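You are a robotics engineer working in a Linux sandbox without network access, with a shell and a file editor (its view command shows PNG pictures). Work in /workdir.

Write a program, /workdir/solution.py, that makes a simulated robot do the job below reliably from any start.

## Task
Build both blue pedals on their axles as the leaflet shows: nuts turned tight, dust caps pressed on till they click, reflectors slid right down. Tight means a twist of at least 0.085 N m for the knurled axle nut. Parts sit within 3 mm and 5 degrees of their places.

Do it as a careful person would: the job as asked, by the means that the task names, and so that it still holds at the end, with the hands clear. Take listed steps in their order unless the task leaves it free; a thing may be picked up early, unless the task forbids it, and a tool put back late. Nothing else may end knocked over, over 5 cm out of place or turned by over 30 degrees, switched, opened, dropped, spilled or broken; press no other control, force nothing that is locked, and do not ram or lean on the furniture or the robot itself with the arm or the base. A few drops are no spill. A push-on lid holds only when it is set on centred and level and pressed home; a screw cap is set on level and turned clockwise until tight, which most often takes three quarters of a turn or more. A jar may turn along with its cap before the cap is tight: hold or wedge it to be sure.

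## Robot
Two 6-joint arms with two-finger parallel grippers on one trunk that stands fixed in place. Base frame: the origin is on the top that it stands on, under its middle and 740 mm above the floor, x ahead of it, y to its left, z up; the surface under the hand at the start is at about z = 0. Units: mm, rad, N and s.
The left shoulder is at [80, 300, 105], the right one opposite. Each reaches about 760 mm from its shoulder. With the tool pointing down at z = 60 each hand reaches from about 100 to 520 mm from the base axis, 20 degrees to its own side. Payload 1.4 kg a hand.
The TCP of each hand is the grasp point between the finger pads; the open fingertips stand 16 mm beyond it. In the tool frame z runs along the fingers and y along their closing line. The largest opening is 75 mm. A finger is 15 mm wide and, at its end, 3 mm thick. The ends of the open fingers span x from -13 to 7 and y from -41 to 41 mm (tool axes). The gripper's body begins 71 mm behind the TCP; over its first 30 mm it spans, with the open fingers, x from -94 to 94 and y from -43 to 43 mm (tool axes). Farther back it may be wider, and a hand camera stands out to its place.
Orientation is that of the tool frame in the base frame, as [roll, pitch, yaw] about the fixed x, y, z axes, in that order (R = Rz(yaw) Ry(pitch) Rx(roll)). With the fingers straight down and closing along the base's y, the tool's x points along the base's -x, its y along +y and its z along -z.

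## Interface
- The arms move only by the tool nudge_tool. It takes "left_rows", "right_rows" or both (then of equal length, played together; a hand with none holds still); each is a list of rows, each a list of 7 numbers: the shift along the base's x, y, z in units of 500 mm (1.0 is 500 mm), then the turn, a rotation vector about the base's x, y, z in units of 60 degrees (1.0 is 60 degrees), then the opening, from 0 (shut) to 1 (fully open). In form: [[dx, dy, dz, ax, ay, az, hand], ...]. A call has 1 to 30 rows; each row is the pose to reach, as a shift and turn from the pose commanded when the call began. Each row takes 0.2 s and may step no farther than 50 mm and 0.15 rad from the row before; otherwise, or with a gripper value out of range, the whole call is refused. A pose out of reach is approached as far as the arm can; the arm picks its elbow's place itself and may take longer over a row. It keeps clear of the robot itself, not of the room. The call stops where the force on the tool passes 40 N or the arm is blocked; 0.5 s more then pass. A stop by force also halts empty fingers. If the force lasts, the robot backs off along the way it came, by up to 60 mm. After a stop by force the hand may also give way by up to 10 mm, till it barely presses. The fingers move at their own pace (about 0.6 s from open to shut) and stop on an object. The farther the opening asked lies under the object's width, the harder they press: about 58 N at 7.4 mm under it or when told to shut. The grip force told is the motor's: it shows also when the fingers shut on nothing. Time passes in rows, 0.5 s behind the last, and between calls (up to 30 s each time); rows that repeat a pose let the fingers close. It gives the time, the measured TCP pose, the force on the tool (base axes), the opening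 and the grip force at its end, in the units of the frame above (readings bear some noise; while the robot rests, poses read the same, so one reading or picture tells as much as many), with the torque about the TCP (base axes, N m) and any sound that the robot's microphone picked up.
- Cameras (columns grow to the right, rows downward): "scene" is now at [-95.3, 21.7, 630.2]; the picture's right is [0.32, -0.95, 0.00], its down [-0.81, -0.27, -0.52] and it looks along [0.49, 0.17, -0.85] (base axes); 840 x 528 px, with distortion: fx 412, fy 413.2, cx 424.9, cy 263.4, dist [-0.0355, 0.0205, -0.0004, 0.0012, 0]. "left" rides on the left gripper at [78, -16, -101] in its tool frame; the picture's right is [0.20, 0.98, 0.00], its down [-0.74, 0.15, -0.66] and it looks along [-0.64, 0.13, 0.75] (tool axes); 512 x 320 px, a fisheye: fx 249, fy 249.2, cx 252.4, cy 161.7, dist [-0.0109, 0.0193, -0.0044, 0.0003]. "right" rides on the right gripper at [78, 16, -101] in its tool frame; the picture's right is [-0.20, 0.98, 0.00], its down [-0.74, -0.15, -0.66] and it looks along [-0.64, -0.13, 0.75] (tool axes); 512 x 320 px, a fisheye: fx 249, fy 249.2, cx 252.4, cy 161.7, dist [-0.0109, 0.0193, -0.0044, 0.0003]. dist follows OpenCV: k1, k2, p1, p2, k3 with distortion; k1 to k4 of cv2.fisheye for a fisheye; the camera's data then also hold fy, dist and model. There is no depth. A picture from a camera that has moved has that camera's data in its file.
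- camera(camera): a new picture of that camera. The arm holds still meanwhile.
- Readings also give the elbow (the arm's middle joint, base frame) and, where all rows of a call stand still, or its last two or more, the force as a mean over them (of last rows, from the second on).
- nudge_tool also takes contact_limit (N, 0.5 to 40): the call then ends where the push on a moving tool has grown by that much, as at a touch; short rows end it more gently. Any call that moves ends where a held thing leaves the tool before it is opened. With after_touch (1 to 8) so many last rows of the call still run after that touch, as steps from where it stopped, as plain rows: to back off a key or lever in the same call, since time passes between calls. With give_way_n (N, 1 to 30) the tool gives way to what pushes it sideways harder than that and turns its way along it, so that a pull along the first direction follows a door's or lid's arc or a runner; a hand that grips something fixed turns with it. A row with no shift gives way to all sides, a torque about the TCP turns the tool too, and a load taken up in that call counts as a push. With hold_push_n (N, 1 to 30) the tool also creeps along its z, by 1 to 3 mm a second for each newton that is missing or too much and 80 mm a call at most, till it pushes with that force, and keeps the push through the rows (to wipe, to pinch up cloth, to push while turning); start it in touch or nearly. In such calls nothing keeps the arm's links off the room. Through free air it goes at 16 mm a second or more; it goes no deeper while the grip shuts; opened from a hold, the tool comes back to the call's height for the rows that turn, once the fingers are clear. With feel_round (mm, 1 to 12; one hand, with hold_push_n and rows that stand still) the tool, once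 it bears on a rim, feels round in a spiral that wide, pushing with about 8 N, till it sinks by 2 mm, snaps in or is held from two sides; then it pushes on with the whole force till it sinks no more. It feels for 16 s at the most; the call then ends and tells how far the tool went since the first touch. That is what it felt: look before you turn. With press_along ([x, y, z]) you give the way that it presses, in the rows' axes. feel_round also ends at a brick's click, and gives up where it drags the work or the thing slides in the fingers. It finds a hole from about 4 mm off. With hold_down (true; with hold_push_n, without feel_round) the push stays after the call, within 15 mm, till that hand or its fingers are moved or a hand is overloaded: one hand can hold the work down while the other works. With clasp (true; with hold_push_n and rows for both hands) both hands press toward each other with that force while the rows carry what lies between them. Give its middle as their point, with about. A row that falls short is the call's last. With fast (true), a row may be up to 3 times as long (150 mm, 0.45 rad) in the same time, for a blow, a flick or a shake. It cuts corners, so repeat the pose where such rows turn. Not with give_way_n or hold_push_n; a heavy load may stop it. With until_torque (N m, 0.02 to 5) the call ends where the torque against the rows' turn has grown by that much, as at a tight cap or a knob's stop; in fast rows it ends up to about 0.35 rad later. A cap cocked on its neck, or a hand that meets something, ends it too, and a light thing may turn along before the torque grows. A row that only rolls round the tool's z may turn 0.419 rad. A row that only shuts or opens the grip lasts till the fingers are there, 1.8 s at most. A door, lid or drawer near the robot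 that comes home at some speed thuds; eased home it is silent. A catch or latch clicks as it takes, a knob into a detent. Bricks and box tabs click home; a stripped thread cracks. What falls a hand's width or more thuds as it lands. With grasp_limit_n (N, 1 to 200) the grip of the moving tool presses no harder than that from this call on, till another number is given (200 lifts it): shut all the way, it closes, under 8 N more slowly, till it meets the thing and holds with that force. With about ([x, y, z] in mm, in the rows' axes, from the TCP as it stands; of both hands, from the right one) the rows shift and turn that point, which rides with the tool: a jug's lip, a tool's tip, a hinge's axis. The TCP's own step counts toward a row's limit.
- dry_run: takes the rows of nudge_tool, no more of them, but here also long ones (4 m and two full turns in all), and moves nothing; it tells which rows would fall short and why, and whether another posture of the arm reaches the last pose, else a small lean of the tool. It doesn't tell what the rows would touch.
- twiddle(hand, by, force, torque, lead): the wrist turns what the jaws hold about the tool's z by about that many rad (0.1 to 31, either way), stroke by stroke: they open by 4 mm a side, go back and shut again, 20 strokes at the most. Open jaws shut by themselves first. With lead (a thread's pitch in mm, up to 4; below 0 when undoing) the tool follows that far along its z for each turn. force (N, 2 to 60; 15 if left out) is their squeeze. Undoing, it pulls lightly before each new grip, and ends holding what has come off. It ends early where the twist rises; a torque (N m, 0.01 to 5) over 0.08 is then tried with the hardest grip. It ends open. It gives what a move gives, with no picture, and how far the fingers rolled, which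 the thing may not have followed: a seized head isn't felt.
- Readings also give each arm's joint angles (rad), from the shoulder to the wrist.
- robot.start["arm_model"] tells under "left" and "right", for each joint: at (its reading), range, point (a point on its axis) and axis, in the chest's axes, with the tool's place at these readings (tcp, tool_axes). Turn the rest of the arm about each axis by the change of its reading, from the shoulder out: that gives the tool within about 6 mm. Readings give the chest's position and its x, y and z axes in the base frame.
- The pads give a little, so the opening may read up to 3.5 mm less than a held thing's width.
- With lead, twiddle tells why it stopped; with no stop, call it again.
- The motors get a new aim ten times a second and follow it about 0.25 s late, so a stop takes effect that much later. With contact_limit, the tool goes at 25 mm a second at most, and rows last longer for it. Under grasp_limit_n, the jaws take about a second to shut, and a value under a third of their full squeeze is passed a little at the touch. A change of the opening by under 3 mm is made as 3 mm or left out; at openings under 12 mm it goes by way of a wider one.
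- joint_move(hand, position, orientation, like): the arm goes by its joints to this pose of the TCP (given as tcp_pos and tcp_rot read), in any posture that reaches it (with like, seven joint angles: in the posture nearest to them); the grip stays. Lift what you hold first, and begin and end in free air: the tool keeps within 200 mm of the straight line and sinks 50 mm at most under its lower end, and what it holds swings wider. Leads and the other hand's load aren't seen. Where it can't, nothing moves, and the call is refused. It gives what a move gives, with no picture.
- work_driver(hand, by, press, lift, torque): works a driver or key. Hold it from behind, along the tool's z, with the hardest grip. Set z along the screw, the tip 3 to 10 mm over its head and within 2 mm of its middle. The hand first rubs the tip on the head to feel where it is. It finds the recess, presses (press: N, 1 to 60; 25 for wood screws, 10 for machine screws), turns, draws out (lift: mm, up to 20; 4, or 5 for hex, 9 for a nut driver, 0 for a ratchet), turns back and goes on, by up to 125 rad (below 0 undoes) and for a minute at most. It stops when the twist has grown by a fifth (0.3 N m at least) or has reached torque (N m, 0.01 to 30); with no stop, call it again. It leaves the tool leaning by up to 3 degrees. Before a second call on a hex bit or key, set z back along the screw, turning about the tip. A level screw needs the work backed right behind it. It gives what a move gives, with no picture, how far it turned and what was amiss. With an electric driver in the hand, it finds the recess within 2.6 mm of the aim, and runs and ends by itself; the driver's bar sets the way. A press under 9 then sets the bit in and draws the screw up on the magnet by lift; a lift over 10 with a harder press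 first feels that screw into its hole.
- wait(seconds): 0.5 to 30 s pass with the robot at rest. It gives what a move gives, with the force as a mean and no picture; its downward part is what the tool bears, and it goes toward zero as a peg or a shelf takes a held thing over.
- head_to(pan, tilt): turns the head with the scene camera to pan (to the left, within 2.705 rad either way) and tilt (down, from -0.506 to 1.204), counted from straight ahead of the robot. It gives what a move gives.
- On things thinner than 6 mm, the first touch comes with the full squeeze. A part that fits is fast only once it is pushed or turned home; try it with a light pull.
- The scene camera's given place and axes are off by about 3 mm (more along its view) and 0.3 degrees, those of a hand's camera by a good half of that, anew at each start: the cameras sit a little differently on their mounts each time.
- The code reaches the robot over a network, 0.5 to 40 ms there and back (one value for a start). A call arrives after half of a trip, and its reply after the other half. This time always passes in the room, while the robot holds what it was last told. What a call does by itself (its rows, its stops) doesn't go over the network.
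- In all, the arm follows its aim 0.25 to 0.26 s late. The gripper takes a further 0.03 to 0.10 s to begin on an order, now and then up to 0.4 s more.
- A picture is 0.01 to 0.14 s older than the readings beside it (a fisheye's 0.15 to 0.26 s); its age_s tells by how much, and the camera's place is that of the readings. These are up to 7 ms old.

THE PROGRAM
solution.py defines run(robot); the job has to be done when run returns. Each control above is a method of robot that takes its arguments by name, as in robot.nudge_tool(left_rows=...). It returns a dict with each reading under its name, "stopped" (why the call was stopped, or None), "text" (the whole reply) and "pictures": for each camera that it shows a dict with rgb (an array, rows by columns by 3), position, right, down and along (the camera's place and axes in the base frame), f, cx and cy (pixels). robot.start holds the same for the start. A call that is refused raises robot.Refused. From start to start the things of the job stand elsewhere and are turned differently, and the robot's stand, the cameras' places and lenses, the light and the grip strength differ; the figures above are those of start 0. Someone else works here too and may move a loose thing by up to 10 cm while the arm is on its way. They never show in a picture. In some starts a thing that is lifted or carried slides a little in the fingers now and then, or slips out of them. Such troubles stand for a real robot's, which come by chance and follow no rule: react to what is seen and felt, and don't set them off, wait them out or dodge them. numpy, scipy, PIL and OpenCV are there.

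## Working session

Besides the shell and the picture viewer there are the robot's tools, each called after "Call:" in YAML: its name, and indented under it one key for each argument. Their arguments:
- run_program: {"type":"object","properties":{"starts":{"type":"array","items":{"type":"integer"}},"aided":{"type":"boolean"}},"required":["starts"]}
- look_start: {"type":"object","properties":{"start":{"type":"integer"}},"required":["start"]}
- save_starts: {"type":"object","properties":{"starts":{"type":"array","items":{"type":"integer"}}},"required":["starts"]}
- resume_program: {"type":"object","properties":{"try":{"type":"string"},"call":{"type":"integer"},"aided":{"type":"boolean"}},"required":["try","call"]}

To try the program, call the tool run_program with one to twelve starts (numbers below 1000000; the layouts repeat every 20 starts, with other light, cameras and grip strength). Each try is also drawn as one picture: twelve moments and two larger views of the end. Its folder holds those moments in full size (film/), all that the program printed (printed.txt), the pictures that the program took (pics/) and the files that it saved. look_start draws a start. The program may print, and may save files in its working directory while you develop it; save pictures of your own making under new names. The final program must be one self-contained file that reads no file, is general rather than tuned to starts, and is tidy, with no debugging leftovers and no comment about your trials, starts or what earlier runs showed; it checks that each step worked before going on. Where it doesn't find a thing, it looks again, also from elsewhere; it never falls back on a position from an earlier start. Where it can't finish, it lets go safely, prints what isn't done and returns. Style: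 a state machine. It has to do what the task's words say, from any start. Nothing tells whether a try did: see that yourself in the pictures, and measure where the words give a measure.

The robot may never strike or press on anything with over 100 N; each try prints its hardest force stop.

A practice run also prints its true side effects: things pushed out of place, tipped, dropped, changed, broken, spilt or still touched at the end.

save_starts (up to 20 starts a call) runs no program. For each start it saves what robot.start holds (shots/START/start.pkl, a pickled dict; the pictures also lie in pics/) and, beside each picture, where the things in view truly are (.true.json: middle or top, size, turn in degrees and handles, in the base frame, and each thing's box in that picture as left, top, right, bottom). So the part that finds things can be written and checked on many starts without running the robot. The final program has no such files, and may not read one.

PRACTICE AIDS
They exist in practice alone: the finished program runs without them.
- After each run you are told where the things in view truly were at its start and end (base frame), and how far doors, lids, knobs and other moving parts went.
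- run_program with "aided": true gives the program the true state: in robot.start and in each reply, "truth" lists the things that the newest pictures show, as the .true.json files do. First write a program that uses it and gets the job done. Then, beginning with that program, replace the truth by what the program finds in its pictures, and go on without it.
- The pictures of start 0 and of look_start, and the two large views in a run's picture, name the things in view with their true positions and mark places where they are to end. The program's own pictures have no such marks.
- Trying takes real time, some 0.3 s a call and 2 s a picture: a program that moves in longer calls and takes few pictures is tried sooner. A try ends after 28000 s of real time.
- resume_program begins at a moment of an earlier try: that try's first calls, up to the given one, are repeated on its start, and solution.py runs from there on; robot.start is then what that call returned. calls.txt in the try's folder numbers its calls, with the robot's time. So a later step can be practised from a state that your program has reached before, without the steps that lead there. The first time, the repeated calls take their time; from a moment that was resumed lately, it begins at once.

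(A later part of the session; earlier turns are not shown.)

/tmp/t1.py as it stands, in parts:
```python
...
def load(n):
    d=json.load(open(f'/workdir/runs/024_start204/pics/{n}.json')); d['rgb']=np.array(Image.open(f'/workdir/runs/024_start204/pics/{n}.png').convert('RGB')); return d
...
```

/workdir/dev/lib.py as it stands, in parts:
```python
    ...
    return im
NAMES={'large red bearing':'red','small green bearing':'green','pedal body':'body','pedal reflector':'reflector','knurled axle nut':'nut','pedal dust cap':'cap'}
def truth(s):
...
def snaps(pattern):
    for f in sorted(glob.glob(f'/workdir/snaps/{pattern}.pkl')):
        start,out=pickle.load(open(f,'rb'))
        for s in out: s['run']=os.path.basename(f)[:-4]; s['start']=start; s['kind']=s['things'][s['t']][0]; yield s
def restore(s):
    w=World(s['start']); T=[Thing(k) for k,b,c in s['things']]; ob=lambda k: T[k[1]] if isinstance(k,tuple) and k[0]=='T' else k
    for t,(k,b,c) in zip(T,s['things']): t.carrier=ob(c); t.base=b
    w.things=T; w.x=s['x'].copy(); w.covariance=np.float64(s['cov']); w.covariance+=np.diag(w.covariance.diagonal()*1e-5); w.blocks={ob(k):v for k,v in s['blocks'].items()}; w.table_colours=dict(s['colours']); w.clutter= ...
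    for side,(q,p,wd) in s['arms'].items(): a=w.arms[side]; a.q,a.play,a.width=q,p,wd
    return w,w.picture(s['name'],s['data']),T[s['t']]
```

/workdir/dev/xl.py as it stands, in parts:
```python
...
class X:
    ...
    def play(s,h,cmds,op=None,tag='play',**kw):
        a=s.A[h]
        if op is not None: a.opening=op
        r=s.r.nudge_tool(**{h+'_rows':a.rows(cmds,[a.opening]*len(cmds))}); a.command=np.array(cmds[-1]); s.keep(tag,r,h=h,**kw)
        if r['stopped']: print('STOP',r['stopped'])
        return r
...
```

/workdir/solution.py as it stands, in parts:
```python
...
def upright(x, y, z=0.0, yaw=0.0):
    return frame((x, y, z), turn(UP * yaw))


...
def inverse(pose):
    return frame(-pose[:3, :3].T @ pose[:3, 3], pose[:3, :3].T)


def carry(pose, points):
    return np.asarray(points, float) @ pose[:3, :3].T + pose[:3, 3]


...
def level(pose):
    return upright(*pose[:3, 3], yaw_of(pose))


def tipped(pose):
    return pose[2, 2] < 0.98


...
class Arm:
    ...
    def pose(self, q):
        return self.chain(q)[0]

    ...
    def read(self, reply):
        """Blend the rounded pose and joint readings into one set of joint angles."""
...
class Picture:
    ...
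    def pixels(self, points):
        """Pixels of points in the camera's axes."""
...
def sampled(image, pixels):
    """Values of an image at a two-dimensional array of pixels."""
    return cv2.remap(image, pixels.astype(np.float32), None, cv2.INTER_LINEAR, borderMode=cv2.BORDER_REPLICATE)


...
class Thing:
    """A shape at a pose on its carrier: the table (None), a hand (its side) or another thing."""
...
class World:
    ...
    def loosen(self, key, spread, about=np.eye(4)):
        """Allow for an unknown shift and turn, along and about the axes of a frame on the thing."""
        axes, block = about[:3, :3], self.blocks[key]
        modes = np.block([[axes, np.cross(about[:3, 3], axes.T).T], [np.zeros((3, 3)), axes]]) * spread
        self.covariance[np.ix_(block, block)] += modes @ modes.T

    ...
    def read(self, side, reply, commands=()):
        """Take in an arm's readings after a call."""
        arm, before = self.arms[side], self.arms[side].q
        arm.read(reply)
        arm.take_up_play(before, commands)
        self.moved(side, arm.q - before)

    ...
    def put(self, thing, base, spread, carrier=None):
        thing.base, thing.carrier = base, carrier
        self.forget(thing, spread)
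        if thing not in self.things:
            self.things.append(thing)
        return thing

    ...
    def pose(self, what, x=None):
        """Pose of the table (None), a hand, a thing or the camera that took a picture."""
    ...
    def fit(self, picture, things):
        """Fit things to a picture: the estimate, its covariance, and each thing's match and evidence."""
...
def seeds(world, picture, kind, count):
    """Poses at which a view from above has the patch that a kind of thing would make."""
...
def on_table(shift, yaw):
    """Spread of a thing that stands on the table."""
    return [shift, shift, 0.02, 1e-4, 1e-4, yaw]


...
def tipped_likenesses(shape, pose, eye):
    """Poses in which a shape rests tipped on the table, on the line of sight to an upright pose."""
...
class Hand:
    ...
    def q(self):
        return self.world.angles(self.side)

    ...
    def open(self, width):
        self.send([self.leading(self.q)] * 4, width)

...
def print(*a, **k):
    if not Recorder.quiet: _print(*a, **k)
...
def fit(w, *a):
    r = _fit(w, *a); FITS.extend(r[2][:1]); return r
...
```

```bash
cd /workdir; cat src/[a-z]_*.py > solution.py; for s in 161 162 166 167 168 169; do echo "--- $s"; grep -E "KNOCK|FOUND|GRIP|SHUT| UP |WAIT|DOWN|XX|search|!!" runs/026_start$s/notes.txt | cut -c1-170; done; for s in 1005 1019 1011; do echo "--- $s"; grep -E "STEPS|ENDS|^   \(" runs/026_start$s/notes.txt | tr -d '\n' | sed 's/#/\n#/g; s/   / /g'; done
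```

```text
--- 161
#25 KNOCKED [ 439.4 -102.3    0. ] 0.22017078954646913
#29 FOUND [165.2 110.4  39. ] [  0.  -0. 100.] true-est [-2.2  0.6  0. ] z [0.0, 78.0] tilt 0 est 0.0
#29 FOUND [ 439.1 -102.3   39. ] [ -0.   0. 100.] true-est [-1.1  1.3 -0. ] z [0.0, 78.0] tilt 0 est 0.0
#98 KNOCKED [165.1 110.4  -0. ] 0.4581872302600164
#102 == search 
#132 FOUND [ 439.1 -102.3   39. ] [ -0.   0. 100.] true-est [-1.1  1.3  0. ] z [0.0, 78.0] tilt 0 est 0.0
#132 FOUND [ 313.1 -363.6   17.3] [-97.9   1.  -20.2] true-est [124.9 262.6  21.7] z [0.0, 78.0] tilt 0 est 101.6
#141 GRIP 0.8975051135721379 right -90.0 12.000000000000002 top in
#142    !! None stopped in row 14 (right hand): the force on the tool passed its limit at 40 N (the readings are from after the stop); the commanded pose is now the measu
#142 XX stopped in row 14 (right hand): the force on the tool passed its limit at 40 N (the readings are from after the stop); the commanded pose is now the measured one
--- 162
#26 KNOCKED [ 277.9 -112.    -0. ] 5.476950603107296
#30 FOUND [405.1  55.4  39. ] [ -0.   0. 100.] true-est [-3.1 -0.4  0. ] z [0.0, 78.0] tilt 0 est 0.0
#30 FOUND [ 278.  -111.9   39. ] [ -0.  -0. 100.] true-est [-3.  -0.1 -0. ] z [0.0, 78.0] tilt 0 est 0.0
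#35 KNOCKED [405.1  55.4  -0. ] 5.232092967283636
#39 == search 
#56 FOUND [ 278.1 -112.1   39. ] [ -0.   0. 100.] true-est [-3.1  0.1  0. ] z [0.0, 78.0] tilt 0 est 0.0
#56 FOUND [433.8  57.5  15.3] [99.9  4.9 -2.4] true-est [-1.8 -0.5 -1.3] z [-2.0, 30.0] tilt 91 est 91.4
#56 GRIP inf left -90.0 12.000000000000002 top out
--- 166
#25 KNOCKED [ 453.7 -123.9    0. ] 5.64171771848718
#29 == search 
#46 FOUND [429.9 272.9  39. ] [ -0.   0. 100.] true-est [-1.9  4.1  0. ] z [0.0, 78.0] tilt 0 est 0.0
#46 FOUND [ 465.  -110.    14.8] [99.3 11.3 -3.3] true-est [-0.   5.  -0.8] z [-3.0, 32.0] tilt 91 est 91.9
#46 GRIP inf left 90.0 12.000000000000002 top out
#51 KNOCKED [429.9 272.9  -0. ] 0.4406211585030998
#55 == search 
#72 FOUND [ 465.1 -110.    14.8] [99.3 11.2 -3.5] true-est [-0.1  5.  -0.8] z [-3.0, 32.0] tilt 91 est 92.0
#72 FOUND [482.4 250.4  14.6] [ 94.3 -33.2  -2.9] true-est [-1.4  4.6 -0.6] z [-3.0, 32.0] tilt 91 est 91.7
#72 GRIP inf left 90.0 12.000000000000002 top out
#72 GRIP inf left -90.0 12.000000000000002 top out
--- 167
#137 KNOCKED [129.9 -36.1  -0. ] 0.6802395465514834
#141 == search 
#159 FOUND [298.3 312.2  39. ] [ -0.   0. 100.] true-est [-1.3 -3.2  0. ] z [0.0, 78.0] tilt 0 est 0.0
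#159 FOUND [152.8 -86.7  14.7] [ 27.1 -96.2  -1.9] true-est [-4.8 -1.3 -0.7] z [-3.0, 32.0] tilt 91 est 91.1
#168 GRIP 0.5680705493288138 left 90.0 12.000000000000002 top out
#184 SHUT 5.0 26.9 5.9 [([297.0, 309.0, 39.0], 0), ([149.0, -88.0, 14.0], 91)]
#186 UP 25 26.9 6.1 [ 163.2 -121.5   50.8] [([297.0, 309.0, 39.0], 0), ([149.0, -89.0, 26.0], 72)]
#188 UP 50 26.9 5.6 [ 163.4 -122.1   75.9] [([297.0, 309.0, 39.0], 0), ([152.0, -97.0, 38.0], 46)]
#190 UP 70 25.9 5.1 [ 163.1 -121.2   93.9] [([297.0, 309.0, 39.0], 0), ([158.0, -122.0, 42.0], 2)]
#192 UP 85 25.9 5.5 [ 163.2 -121.2  112.5] [([297.0, 309.0, 39.0], 0), ([159.0, -123.0, 60.0], 3)]
#194 WAIT None [([297.0, 309.0, 39.0], 0), ([159.0, -123.0, 60.0], 3)]
#196 WAIT None [([297.0, 309.0, 39.0], 0), ([159.0, -123.0, 60.0], 3)]
#198 WAIT None [([297.0, 309.0, 39.0], 0), ([159.0, -123.0, 60.0], 3)]
#202 DOWN [([297.0, 309.0, 39.0], 0), ([155.0, -123.0, 39.0], 0)]
#227 KNOCKED [298.3 312.2  -0. ] 5.416792527776721
#231 FOUND [ 160.2 -121.4   39. ] [ -0.  -0. 100.] true-est [-5.2 -1.6 -0. ] z [0.0, 78.0] tilt 0 est 0.0
#231 FOUND [298.3 311.7  39. ] [  0.  -0. 100.] true-est [-1.3 -2.7  0. ] z [0.0, 78.0] tilt 0 est 0.0
--- 168
#26 KNOCKED [416.8 301.7  -0. ] 0.4716815742115219
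#30 FOUND [479.4  -2.   39. ] [ -0.   0. 100.] true-est [-3.4 -1.   0. ] z [0.0, 78.0] tilt 0 est 0.0
#30 FOUND [416.7 301.4  39. ] [ -0.  -0. 100.] true-est [-3.7 -1.4  0. ] z [0.0, 78.0] tilt 0 est 0.0
#35 KNOCKED [479.4  -2.   -0. ] 5.966448677624259
#39 == search 
#56 FOUND [416.6 301.3  39. ] [ -0.  -0. 100.] true-est [-3.6 -1.3  0. ] z [0.0, 78.0] tilt 0 est 0.0
#56 FOUND [512.9  -9.4  36.2] [74.4 -8.7 66.2] true-est [-2.9 -1.6 -1.2] z [-1.0, 70.0] tilt 55 est 48.5
--- 169
#25 KNOCKED [ 399. -141.   -0.] 0.3717666139505382
#29 == search 
#45 FOUND [415.2 257.6  39. ] [ -0.   0. 100.] true-est [2.8 2.4 0. ] z [0.0, 78.0] tilt 0 est 0.0
#45 FOUND [411.  -85.8  14.9] [31.1 95.  -0.9] true-est [ 3.   2.8 -0.9] z [-3.0, 32.0] tilt 91 est 90.5
#45 GRIP 0.7465325589105201 right -90.0 18.0 top out
#59 SHUT 3.0 27.0 5.0 [([418.0, 260.0, 39.0], 0), ([414.0, -83.0, 14.0], 91)]
#61 UP 25 27.0 5.4 [419.7 -53.1  49.5] [([418.0, 260.0, 39.0], 0), ([412.0, -83.0, 24.0], 75)]
#63 UP 50 27.0 5.3 [421.5 -53.8  75.4] [([418.0, 260.0, 39.0], 0), ([416.0, -77.0, 36.0], 50)]
#65 UP 70 26.6 4.2 [420.5 -53.9  94. ] [([418.0, 260.0, 39.0], 0), ([424.0, -51.0, 40.0], 0)]
#67 UP 85 26.6 4.0 [420.9 -53.4 107. ] [([418.0, 260.0, 39.0], 0), ([424.0, -51.0, 54.0], 0)]
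#69 WAIT None [([418.0, 260.0, 39.0], 0), ([424.0, -51.0, 54.0], 0)]
#71 WAIT None [([418.0, 260.0, 39.0], 0), ([424.0, -51.0, 54.0], 0)]
#73 WAIT None [([418.0, 260.0, 39.0], 0), ([424.0, -51.0, 54.0], 0)]
#77 DOWN [([418.0, 260.0, 39.0], 0), ([423.0, -51.0, 39.0], 0)]
#84 KNOCKED [415.4 257.6  -0. ] 5.221447832924096
#88 == search 
#104 FOUND [419.9 -53.8  39. ] [ -0.   0. 100.] true-est [3.1 2.8 0. ] z [0.0, 78.0] tilt 0 est 0.0
#104 FOUND [430.  292.2  17.9] [88.7 46.  -4.4] true-est [ 5.   3.8 -3.9] z [-3.0, 32.0] tilt 91 est 92.5
#104 GRIP inf left -90.0 12.000000000000002 top out
--- 1005

#524 STEPS 40 [0.31, 0.37, 0.37, 0.3, 0.25, 0.2, 0.2, 0.29, 0.39, 0.39, 0.34, 0.28, 0.24, 0.18, 0.25, 0.34, 0.4, 0.33, 0.3, 0.24, 0.21, 0.22, 0.32, 0.36, 0.4, 0.33, 0.27, 0.25, 0.21]
#570 ENDS 40 0  (0.27, 0.17, 16.4, [-4.2, 2.2, 0.7]) (0.19, 0.18, 16.8, [-5.0, 2.0, -0.7]) (0.25, 0.19, 16.8, [-5.9, 2.8, -1.0]) (0.32, 0.29, 16.8, [-5.7, 1.4, -1.2]) (0.39, 0.32, 16.8, [-3.4, 1.5, 0.1]) (0.36, 0.27, 16.4, [-5.6, 1.7, -0.4]) (0.26, 0.19, 16.4, [-5.5, 1.7, 0.4]) (0.2, 0.15, 16.8, [-1.8, 1.3, -0.8]) (0.21, 0.19, 16.8, [-1.0, -0.3, -0.5])
#615 ENDS 60 0  (0.27, 0.25, 16.4, [-5.2, 1.7, 0.0]) (0.29, 0.23, 16.4, [-5.7, 1.0, -0.4]) (0.34, 0.24, 16.8, [-4.2, 1.8, 0.3]) (0.42, 0.33, 16.8, [-6.0, 1.2, -0.8]) (0.49, 0.42, 16.8, [-7.1, 1.0, 0.3]) (0.48, 0.43, 16.4, [-5.7, 1.9, -0.3]) (0.32, 0.28, 16.4, [-5.0, 1.8, -0.2]) (0.24, 0.19, 16.4, [-5.5, 2.5, -0.2]) (0.3, 0.27, 16.8, [-5.1, 1.6, -0.3])
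#660 ENDS 40 -2  (0.23, 0.23, 16.4, [-4.9, 2.1, 0.4]) (0.18, 0.18, 17.6, [-4.6, 2.3, -0.1]) (0.25, 0.19, 16.8, [-5.1, 2.6, 0.1]) (0.32, 0.28, 16.8, [-5.3, 2.1, 0.0]) (0.35, 0.29, 16.8, [-2.7, 0.8, 0.7]) (0.22, 0.29, 17.2, [-4.9, 0.9, -0.1]) (0.3, 0.26, 16.8, [-5.7, 1.1, -0.1]) (0.17, 0.17, 17.6, [-3.6, 2.0, -6.1]) (0.2, 0.16, 17.6, [-3.9, 1.4, -4.7])--- 1019

#532 STEPS 40 [0.27, 0.32, 0.33, 0.3, 0.26, 0.15, 0.15, 0.22, 0.26, 0.33, 0.34, 0.31, 0.29, 0.17, 0.16, 0.24, 0.29, 0.27, 0.32, 0.22, 0.19, 0.18, 0.23, 0.25, 0.32, 0.34, 0.28, 0.23, 0.16]
#578 ENDS 40 0  (0.13, 0.14, 16.5, [-6.4, 3.0, -0.4]) (0.18, 0.14, 16.8, [-4.7, 3.1, -0.4]) (0.24, 0.22, 16.8, [-5.8, 1.8, 0.1]) (0.3, 0.24, 16.8, [-5.1, 2.1, -0.1]) (0.34, 0.29, 16.5, [-4.4, 3.5, 0.7]) (0.26, 0.2, 16.5, [-4.7, 2.1, 0.7]) (0.17, 0.09, 16.5, [-4.6, 1.9, -0.3]) (0.19, 0.12, 16.8, [-6.2, 3.1, -0.5]) (0.24, 0.23, 16.8, [-5.3, 2.3, 0.4])
#623 ENDS 60 0  (0.21, 0.18, 16.5, [-6.2, 2.8, -0.1]) (0.3, 0.2, 16.5, [-5.3, 3.9, -0.6]) (0.39, 0.29, 16.8, [-5.4, 3.0, 0.8]) (0.47, 0.4, 16.8, [-5.9, 3.8, 0.3]) (0.49, 0.42, 16.5, [-5.8, 3.2, 0.1]) (0.38, 0.26, 16.2, [-5.5, 2.3, -0.5]) (0.25, 0.18, 16.5, [-4.8, 2.4, 0.3]) (0.22, 0.2, 16.5, [-5.1, 2.7, 0.0]) (0.37, 0.27, 16.8, [-5.2, 2.8, -0.1])
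#668 ENDS 40 -2  (0.19, 0.17, 16.5, [-5.1, 3.2, -0.8]) (0.22, 0.12, 16.8, [-6.0, 2.9, -0.4]) (0.26, 0.24, 16.8, [-4.9, 2.6, 0.0]) (0.33, 0.25, 16.8, [-6.0, 3.6, 0.1]) (0.36, 0.3, 16.8, [-5.1, 2.4, 0.1]) (0.27, 0.24, 16.5, [-5.4, 2.6, 0.2]) (0.18, 0.16, 16.5, [-6.9, 3.0, -0.6]) (0.22, 0.12, 16.8, [-5.2, 3.6, -1.1]) (0.27, 0.21, 16.8, [0.3, 0.0, 0.3])--- 1011

#688 STEPS 40 [0.36, 0.32, 0.29, 0.22, 0.19, 0.17, 0.28, 0.32, 0.35, 0.28, 0.27, 0.18, 0.17, 0.22, 0.32, 0.38, 0.31, 0.23, 0.22, 0.16, 0.19, 0.27, 0.36, 0.37, 0.3, 0.22, 0.19, 0.16, 0.22]
#734 ENDS 40 0  (0.33, 0.26, 16.6, [-4.4, 3.8, 0.3]) (0.22, 0.15, 16.6, [-4.9, 5.3, -1.6]) (0.17, 0.1, 16.6, [-3.8, 3.7, -0.6]) (0.23, 0.2, 16.6, [-4.3, 4.1, -0.3]) (0.27, 0.27, 17.0, [-3.4, 3.8, 0.8]) (0.37, 0.3, 16.6, [-3.8, 3.9, 0.2]) (0.34, 0.3, 16.6, [-4.4, 3.1, -0.5]) (0.21, 0.18, 16.6, [-4.7, 4.4, -0.7]) (0.2, 0.13, 16.6, [-5.0, 3.5, 1.3])
#779 ENDS 60 0  (0.54, 0.44, 16.3, [-4.4, 4.0, 0.3]) (0.27, 0.26, 16.3, [-3.6, 3.6, 0.4]) (0.26, 0.17, 16.6, [-5.3, 4.8, -0.2]) (0.34, 0.31, 16.6, [-4.5, 5.2, -1.1]) (0.48, 0.34, 16.6, [-3.9, 3.8, 0.4]) (0.57, 0.49, 16.6, [-4.4, 3.9, -1.4]) (0.5, 0.42, 16.3, [-4.7, 4.2, 0.8]) (0.26, 0.22, 16.3, [-3.4, 4.1, -0.4]) (0.3, 0.36, 15.5, [-3.7, 3.2, 0.7])
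#824 ENDS 40 -2  (0.32, 0.26, 16.6, [-5.2, 4.6, -0.6]) (0.21, 0.17, 16.6, [-4.8, 4.1, 0.3]) (0.18, 0.14, 16.6, [-5.4, 4.2, 0.2]) (0.22, 0.23, 16.6, [-3.7, 3.8, 0.6]) (0.34, 0.26, 17.0, [-4.0, 3.8, 0.2]) (0.33, 0.28, 16.6, [-4.5, 4.3, -0.3]) (0.33, 0.28, 16.6, [-4.8, 4.0, -0.2]) (0.2, 0.2, 16.6, [-4.7, 3.6, 0.1]) (0.15, 0.11, 16.6, [-2.5, 1.5, 0.2])
```

```bash
cd /workdir; export OMP_NUM_THREADS=1 OPENBLAS_NUM_THREADS=1; cat dev/replay.py dev/snap.py dev/at.py
```

```text
"""replay.py RUN [tags]: runs solution.py (or the run's own) on recorded replies"""
import sys,pickle,os,cv2,numpy as np
sys.path.insert(0,'/workdir/dev'); from sheet import sheet
run=sys.argv[1]; g={}; exec(compile(open(os.environ.get('SRC',run+'/solution.py')).read(),'solution.py','exec'),g)
src=open('/workdir/dev/lib.py').read(); exec(src[src.index('def overlay'):src.index('NAMES=')],g)
class End(BaseException): pass
class Replay:
    replay=True; Refused=ValueError
    def __init__(s): s.log=pickle.load(open(run+'/log.pkl','rb')); s.start=s.log[0][2]; s.i=0; s.ims={}
    def seen(s,w,pic,tag):
        s.ims[s.i]=(tag,g['overlay'](w,pic,w.things+w.fingers.get(pic.name,[]),3)[::-1,::-1],pic.name)
    def __getattr__(s,n):
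        def f(**k):
            s.i+=1
            if s.i>=len(s.log) or s.log[s.i][0]!=n: raise End()
            return s.log[s.i][2]
        return f
r=Replay()
try: g['run'](r)
except End: print('log ends/diverges at',r.i)
os.makedirs('/tmp/ov',exist_ok=True)
for f in os.listdir('/tmp/ov'): os.remove('/tmp/ov/'+f)
for i,(tag,im,n) in r.ims.items(): cv2.imwrite(f'/tmp/ov/{i:03d}_{tag.replace(" ","_")}.png',im)
"""snap.py RUN...: replays runs with their own program; saves the world just before each seek, and the grip by geometry"""
import sys,pickle,os,numpy as np
class End(BaseException): pass
def dump(run):
    g={}; exec(compile(open(f'/workdir/runs/{run}/solution.py').read(),'solution.py','exec'),g); g['print']=lambda *a,**k:None
    os.environ['N']=run.split('start')[1]
    out=[]; grip={}; state=['']
    class Replay:
        Refused=ValueError
        def __init__(s): s.log=pickle.load(open(f'/workdir/runs/{run}/log.pkl','rb')); s.start=s.log[0][2]; s.i=0
        def seen(s,*a): pass
        def __getattr__(s,n):
            def f(**k):
                s.i+=1
                if s.i>=len(s.log) or s.log[s.i][0]!=n: raise End()
                return s.log[s.i][2]
            return f
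    r=Replay(); W=g['World']; seek=W.seek; take=g['Hand'].take; note=g['note']
    def mynote(*a):
        if a[0]=='==': state[0]=a[1]
    g['note']=mynote
    def mytake(h,t,*a):
        take(h,t,*a); grip[t]=(r.i,h.own.copy())
    def myseek(w,pic,t,*a,**k):
        ix=lambda o: ('T',w.things.index(o)) if isinstance(o,g['Thing']) and o in w.things else None if isinstance(o,g['Thing']) else o
        if t in w.things: out.append(dict(call=r.i,state=state[0],x=w.x.copy(),cov=w.covariance.copy(),blocks={ix(k):v for k,v in w.blocks.items()},things=[(u.kind,u.base if ix(u.carrier) or u.carrier is None else w.pose(u.carrier)@u.base,ix(u.carrier)) for u in w.things],
            arms={s:(a.q.copy(),a.play.copy(),a.width) for s,a in w.arms.items()},colours=dict(w.table_colours),name=pic.name,data=r.log[r.i][2]['pictures'][pic.name],truth=r.log[r.i][2].get('truth',[]),
            t=w.things.index(t),grip=grip.get(t) if isinstance(t.carrier,str) else None,clutter=np.float16(w.clutter) if pic.name=='scene' else 0))
        return seek(w,pic,t,*a,**k)
    W.seek=myseek; g['Hand'].take=mytake
    try: g['run'](r)
    except End: pass
    os.makedirs('/workdir/snaps',exist_ok=True); pickle.dump((r.start,out),open(f'/workdir/snaps/{run}.pkl','wb')); print(run,len(out),'of',r.i,len(r.log))
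for run in sys.argv[1:]: dump(run)
"""at(run, call): replays a run's own program up to a call; gives its globals and its Job"""
import pickle,numpy as np
class End(BaseException): pass
def at(run,call):
    g={}; exec(compile(open(f'/workdir/runs/{run}/solution.py').read(),'solution.py','exec'),g); g['print']=lambda *a,**k:None
    class Replay:
        Refused=ValueError
        def __init__(s): s.log=pickle.load(open(f'/workdir/runs/{run}/log.pkl','rb')); s.start=s.log[0][2]; s.i=0
        def seen(s,*a): pass
        def __getattr__(s,n):
            def f(**k):
                s.i+=1
                if s.i>call or s.log[s.i][0]!=n: print('ends at',s.i,n); raise End()
                return s.log[s.i][2]
            return f
    jobs=[]; init=g['Job'].__init__
    def myinit(j,r): init(j,r); jobs.append(j)
    g['Job'].__init__=myinit
    try: g['run'](Replay())
    except End: pass
    return g,jobs[0]
```

```bash
cd /workdir; export OMP_NUM_THREADS=1 OPENBLAS_NUM_THREADS=1; cat > dev/snap2.py <<'E'
"""saves the world at each take_stock"""
import sys,pickle,os,numpy as np
class End(BaseException): pass
def dump(run):
    g={}; exec(compile(open(f'/workdir/runs/{run}/solution.py').read(),'solution.py','exec'),g); g['print']=lambda *a,**k:None
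    os.environ['N']=run.split('start')[1]; out=[]
    class Replay:
        Refused=ValueError
        def __init__(s): s.log=pickle.load(open(f'/workdir/runs/{run}/log.pkl','rb')); s.start=s.log[0][2]; s.i=0
        def seen(s,*a): pass
        def __getattr__(s,n):
            def f(**k):
                s.i+=1
                if s.i>=len(s.log) or s.log[s.i][0]!=n: raise End()
                return s.log[s.i][2]
            return f
    r=Replay(); ts=g['Job'].take_stock
    def my(job,pic):
        w=job.world; ix=lambda o: ('T',w.things.index(o)) if isinstance(o,g['Thing']) and o in w.things else None if isinstance(o,g['Thing']) else o
        if w.things: out.append(dict(call=r.i,x=w.x.copy(),cov=w.covariance.copy(),blocks={ix(k):v for k,v in w.blocks.items()},things=[(u.kind,u.base,ix(u.carrier)) for u in w.things],
            arms={s:(a.q.copy(),a.play.copy(),a.width) for s,a in w.arms.items()},colours=dict(w.table_colours),name=pic.name,data=r.log[r.i][2]['pictures'][pic.name],truth=r.log[r.i][2].get('truth',[]),t=0,clutter=np.float16(w.clutter)))
        return ts(job,pic)
    g['Job'].take_stock=my
    try: g['run'](r)
    except End: pass
    pickle.dump((r.start,out),open(f'/workdir/snaps/T{run}.pkl','wb')); print(run,len(out),'of',r.i,len(r.log))
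for run in sys.argv[1:]: dump(run)
E
mkdir -p snaps; (timeout 500 python3 dev/snap2.py 026_start161 026_start162 026_start166 & timeout 500 python3 dev/snap2.py 026_start167 026_start168 026_start169; wait)
cat > dev/t_tip.py <<'E'
exec(open('/workdir/dev/lib.py').read())
ims=[]
for s in snaps(sys.argv[1]):
    w,pic,_=restore(s); t=Thing('body'); R=[]
    known=[carry(w.pose(b),(0,0,39)) for b in w.known('body')]
    T=[u for u in s['truth'] if u['name']=='pedal body' and all(np.linalg.norm(u['centre']-k)>15 for k in known)]
    for k,seed in enumerate(list(seeds(w,pic,'body',4))):
        for yaw in np.arange(4)*np.pi/4:
            up=seed@upright(0,0,0,yaw)
            for P in [up,*tipped_likenesses(t.shape,up,w.pose(pic)[:3,3])]:
                w.put(t,P,np.zeros(6)); w.loosen(t,[10,10,2,.2,.05,.25] if tipped(P) else on_table(8,.25),inverse(P)@level(P))
                x,_,m,e=w.fit(pic,[t]); Q=w.pose(t,x); c=carry(Q,(0,0,39))
                px=pic.pixels(carry(inverse(w.pose(pic,x))@Q,np.array([(a,0,z) for a in(-36,0,36) for z in (10,25,40,55)])))
                col=np.median(sampled(pic.rgb,px[None])[0],0)
                R.append((m[0]*e[0]/(e[0]+1),e[0],k,c,Q[:3,2],col))
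    R.sort(key=lambda r:-r[0]); b=R[0] if R else None
    if not b: print(s['run'],s['call'],s['name'],'no seeds'); continue
    o=[r for r in R if np.linalg.norm(r[3]-b[3])>12 or r[4]@b[4]<.95]; u=[r for r in R if r[4][2]>.999]
    print(s['run'][-3:],s['call'],s['name'][0],'true',[(v['centre'],v['tilt']) for v in T],'| %.2f ev %.0f seed %d'%b[:3],b[3].round(),b[4],b[5].round(),'| next %.2f ev %.0f'%o[0][:2],o[0][5].round(),'upright %.2f'%u[0][0],flush=True)
E
(timeout 500 python3 dev/t_tip.py 'T026_start16[126]' > /tmp/a.txt 2>&1 & timeout 500 python3 dev/t_tip.py 'T026_start16[789]' > /tmp/b.txt 2>&1; wait); cat /tmp/a.txt /tmp/b.txt
```

```text
026_start161 12 of 146 147
026_start162 6 of 56 57
026_start166 10 of 72 73
026_start167 7 of 231 232
026_start168 6 of 56 57
026_start169 10 of 104 105
161 29 s true [([438.0, -101.0, 39.0], 0)] | 0.78 ev 46 seed 0 [ 438. -103.   39.] [-0. -0.  1.] [27. 34. 67.] | next 0.30 ev 46 [28. 40. 72.] upright 0.78
161 102 s true [([111.0, 110.0, 14.0], 91)] | 0.62 ev 57 seed 0 [114. 109.  15.] [-1.   -0.06 -0.01] [ 95. 113. 183.] | next 0.53 ev 43 [ 96. 113. 185.] upright 0.18
161 110 s true [([111.0, 110.0, 14.0], 91)] | 0.64 ev 57 seed 1 [113. 110.  16.] [-1.   -0.05 -0.01] [112. 132. 213.] | next 0.53 ev 48 [116. 133. 213.] upright 0.21
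161 113 s true [([111.0, 110.0, 14.0], 91)] | 0.67 ev 45 seed 3 [113. 109.  15.] [-1.   -0.05 -0.  ] [118. 135. 218.] | next 0.53 ev 42 [125. 139. 215.] upright 0.21
T026_start161 115 left no seeds
161 117 l true [([111.0, 110.0, 14.0], 91)] | 0.35 ev 27 seed 0 [ 409. -397.    2.] [ 0.55 -0.77 -0.33] [115.  78. 111.] | next 0.32 ev 33 [120.  85. 128.] upright 0.16
161 119 l true [([111.0, 110.0, 14.0], 91)] | 0.29 ev 31 seed 0 [ 452. -384.    1.] [ 0.07 -0.93 -0.36] [119.  85. 126.] | next 0.28 ev 29 [108.  71.  80.] upright 0.14
161 122 s true [([111.0, 110.0, 14.0], 91)] | 0.61 ev 57 seed 1 [113. 109.  17.] [-1.   -0.05 -0.01] [108. 126. 204.] | next 0.53 ev 48 [110. 129. 203.] upright 0.21
T026_start161 124 left no seeds
T026_start161 126 left no seeds
161 128 l true [([111.0, 110.0, 14.0], 91)] | 0.72 ev 20 seed 1 [ 317. -381.    7.] [-0.97  0.   -0.23] [65. 80. 65.] | next 0.42 ev 16 [65. 81. 66.] upright 0.18
161 132 s true [([111.0, 110.0, 14.0], 91)] | 0.59 ev 57 seed 3 [112. 109.  17.] [-1.   -0.05 -0.01] [ 98. 115. 182.] | next 0.52 ev 66 [100. 117. 193.] upright 0.18
162 30 s true [([275.0, -112.0, 39.0], 0)] | 0.73 ev 50 seed 0 [ 278. -112.   39.] [-0. -0.  1.] [36. 36. 60.] | next 0.35 ev 64 [95. 87. 78.] upright 0.73
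162 39 s true [([432.0, 57.0, 14.0], 91)] | 0.78 ev 42 seed 1 [431.  57.  18.] [ 1.    0.05 -0.02] [ 95. 117. 197.] | next 0.52 ev 56 [ 94. 116. 197.] upright 0.36
162 47 s true [([432.0, 57.0, 14.0], 91)] | 0.79 ev 38 seed 2 [431.  58.  18.] [ 1.    0.04 -0.03] [ 88. 110. 186.] | next 0.54 ev 52 [ 87. 110. 186.] upright 0.27
162 50 s true [([432.0, 57.0, 14.0], 91)] | 0.77 ev 41 seed 2 [431.  55.  18.] [ 1.    0.05 -0.03] [ 87. 107. 184.] | next 0.52 ev 55 [ 88. 107. 184.] upright 0.31
162 52 l true [([432.0, 57.0, 14.0], 91)] | 0.76 ev 37 seed 2 [435.  57.  15.] [ 1.    0.05 -0.02] [ 97. 113. 181.] | next 0.49 ev 49 [ 96. 112. 180.] upright 0.24
162 56 s true [] | 0.31 ev 61 seed 0 [ 63. 238.  28.] [0.95 0.   0.3 ] [73. 66. 59.] | next 0.27 ev 47 [95. 89. 80.] upright 0.14
166 29 s true [([465.0, -105.0, 14.0], 91)] | 0.74 ev 38 seed 1 [ 466. -111.   13.] [ 0.99  0.11 -0.03] [ 53.  84. 179.] | next 0.52 ev 55 [ 54.  85. 180.] upright 0.25
166 37 s true [([465.0, -105.0, 14.0], 91)] | 0.78 ev 37 seed 2 [ 466. -110.   14.] [ 0.99  0.11 -0.03] [ 53.  87. 179.] | next 0.51 ev 54 [ 53.  87. 180.] upright 0.21
166 40 s true [([465.0, -105.0, 14.0], 91)] | 0.74 ev 38 seed 1 [ 464. -110.   14.] [ 0.99  0.12 -0.03] [ 55.  90. 181.] | next 0.50 ev 55 [ 55.  90. 181.] upright 0.22
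166 42 l true [([465.0, -105.0, 14.0], 91)] | 0.75 ev 24 seed 1 [ 466. -110.   14.] [ 0.99  0.12 -0.03] [ 61.  83. 104.] | next 0.41 ev 31 [ 63.  85. 103.] upright 0.21
166 46 s true [] | 0.45 ev 39 seed 3 [ 452. -111.   16.] [-0.99 -0.13  0.05] [ 54.  84. 173.] | next 0.39 ev 33 [ 54.  86. 176.] upright 0.25
166 55 s true [([481.0, 255.0, 14.0], 91)] | 0.69 ev 35 seed 1 [483. 250.  14.] [ 0.94 -0.33 -0.03] [ 52.  68. 128.] | next 0.39 ev 54 [ 49.  65. 124.] upright 0.22
166 63 s true [([481.0, 255.0, 14.0], 91)] | 0.58 ev 33 seed 2 [484. 252.  13.] [ 0.94 -0.33 -0.03] [ 51.  70. 131.] | next 0.34 ev 53 [ 49.  70. 128.] upright 0.24
166 66 s true [([481.0, 255.0, 14.0], 91)] | 0.70 ev 34 seed 1 [481. 250.  14.] [ 0.94 -0.34 -0.02] [ 41.  54. 107.] | next 0.42 ev 51 [ 42.  55. 109.] upright 0.20
166 68 l true [([481.0, 255.0, 14.0], 91)] | 0.79 ev 30 seed 0 [482. 251.  15.] [ 0.94 -0.33 -0.02] [ 51.  73. 143.] | next 0.41 ev 49 [ 52.  77. 152.] upright 0.21
166 72 s true [] | 0.53 ev 28 seed 3 [ 467. -112.   11.] [0.99 0.13 0.  ] [ 55.  88. 180.] | next 0.50 ev 50 [ 56.  88. 179.] upright 0.25
167 141 s true [([148.0, -88.0, 14.0], 91)] | 0.75 ev 43 seed 1 [154. -88.  12.] [ 0.27 -0.96 -0.01] [113. 137. 215.] | next 0.61 ev 44 [111. 135. 215.] upright 0.20
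167 148 s true [([148.0, -88.0, 14.0], 91)] | 0.76 ev 43 seed 0 [154. -86.  12.] [ 0.27 -0.96 -0.04] [ 87. 109. 185.] | next 0.60 ev 43 [ 86. 109. 186.] upright 0.18
167 151 s true [([148.0, -88.0, 14.0], 91)] | 0.79 ev 45 seed 0 [153. -88.  14.] [ 0.26 -0.96  0.02] [ 92. 113. 189.] | next 0.65 ev 43 [ 91. 112. 188.] upright 0.22
T026_start167 153 left no seeds
167 155 l true [([148.0, -88.0, 14.0], 91)] | 0.84 ev 35 seed 1 [153. -87.  14.] [ 0.27 -0.96 -0.02] [ 50.  84. 171.] | next 0.47 ev 50 [ 50.  83. 171.] upright 0.19
167 159 s true [] | 0.30 ev 46 seed 1 [ 63. 243.  19.] [1.   0.02 0.07] [70. 64. 60.] | next 0.28 ev 56 [62. 57. 53.] upright 0.16
167 231 s true [([297.0, 309.0, 39.0], 0), ([155.0, -123.0, 39.0], 0)] | 0.79 ev 45 seed 2 [ 161. -121.   39.] [-0. -0.  1.] [39. 47. 86.] | next 0.77 ev 46 [18. 27. 60.] upright 0.79
168 30 s true [([413.0, 300.0, 39.0], 0)] | 0.75 ev 46 seed 1 [418. 301.  39.] [-0. -0.  1.] [19. 30. 63.] | next 0.32 ev 27 [40. 49. 83.] upright 0.75
168 39 s true [([510.0, -11.0, 35.0], 55)] | 0.78 ev 45 seed 2 [513. -10.  36.] [ 0.79 -0.1   0.61] [ 84. 102. 175.] | next 0.45 ev 47 [ 55.  67. 120.] upright 0.29
168 47 s true [([510.0, -11.0, 35.0], 55)] | 0.77 ev 45 seed 3 [510.  -7.  38.] [ 0.75 -0.1   0.66] [ 82. 101. 177.] | next 0.58 ev 47 [ 61.  74. 115.] upright 0.26
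168 50 s true [([510.0, -11.0, 35.0], 55)] | 0.75 ev 46 seed 2 [513. -11.  36.] [ 0.77 -0.1   0.63] [ 80.  99. 175.] | next 0.49 ev 57 [ 81. 100. 175.] upright 0.25
168 52 l true [([510.0, -11.0, 35.0], 55)] | 0.67 ev 63 seed 3 [516. -12.  34.] [ 0.73 -0.09  0.68] [ 86. 104. 182.] | next 0.42 ev 41 [ 88. 107. 187.] upright 0.28
168 56 s true [] | 0.76 ev 20 seed 2 [512.  -9.  37.] [ 0.77 -0.1   0.63] [ 85. 103. 176.] | next 0.63 ev 21 [66. 67. 98.] upright 0.30
169 29 s true [([414.0, -83.0, 14.0], 91)] | 0.74 ev 61 seed 0 [409. -86.  17.] [0.31 0.95 0.03] [ 43.  64. 128.] | next 0.61 ev 43 [ 41.  62. 127.] upright 0.22
169 36 s true [([414.0, -83.0, 14.0], 91)] | 0.75 ev 60 seed 3 [412. -87.  17.] [0.31 0.95 0.  ] [ 35.  54. 116.] | next 0.62 ev 60 [ 35.  55. 117.] upright 0.22
169 39 s true [([414.0, -83.0, 14.0], 91)] | 0.68 ev 60 seed 0 [409. -83.  16.] [0.31 0.95 0.06] [ 45.  65. 130.] | next 0.56 ev 44 [ 43.  65. 132.] upright 0.21
169 41 l true [([414.0, -83.0, 14.0], 91)] | 0.63 ev 41 seed 0 [411. -86.  15.] [ 0.32  0.95 -0.02] [32. 46. 93.] | next 0.52 ev 28 [33. 47. 94.] upright 0.22
169 45 s true [] | 0.37 ev 64 seed 1 [ 251. -353.   28.] [ 0.89 -0.    0.45] [74. 78. 67.] | next 0.30 ev 64 [74. 67. 62.] upright 0.23
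169 88 s true [([435.0, 296.0, 14.0], 91), ([423.0, -51.0, 39.0], 0)] | 0.78 ev 43 seed 3 [430. 292.  17.] [ 0.89  0.46 -0.03] [ 68.  95. 190.] | next 0.72 ev 48 [22. 36. 95.] upright 0.72
169 95 s true [([435.0, 296.0, 14.0], 91)] | 0.54 ev 45 seed 1 [432. 291.  16.] [ 0.89  0.46 -0.02] [ 68.  97. 146.] | next 0.41 ev 20 [86. 80. 75.] upright 0.36
169 98 s true [([435.0, 296.0, 14.0], 91)] | 0.77 ev 43 seed 1 [429. 294.  18.] [ 0.89  0.46 -0.03] [ 73. 101. 198.] | next 0.50 ev 61 [ 73. 101. 198.] upright 0.37
169 100 l true [([435.0, 296.0, 14.0], 91)] | 0.75 ev 38 seed 1 [430. 292.  17.] [ 0.89  0.46 -0.04] [ 78.  98. 184.] | next 0.44 ev 55 [ 77.  98. 183.] upright 0.34
169 104 s true [] | 0.37 ev 63 seed 1 [ 252. -353.   28.] [0.9  0.   0.44] [72. 78. 66.] | next 0.27 ev 28 [109.  74. 132.] upright 0.21
```

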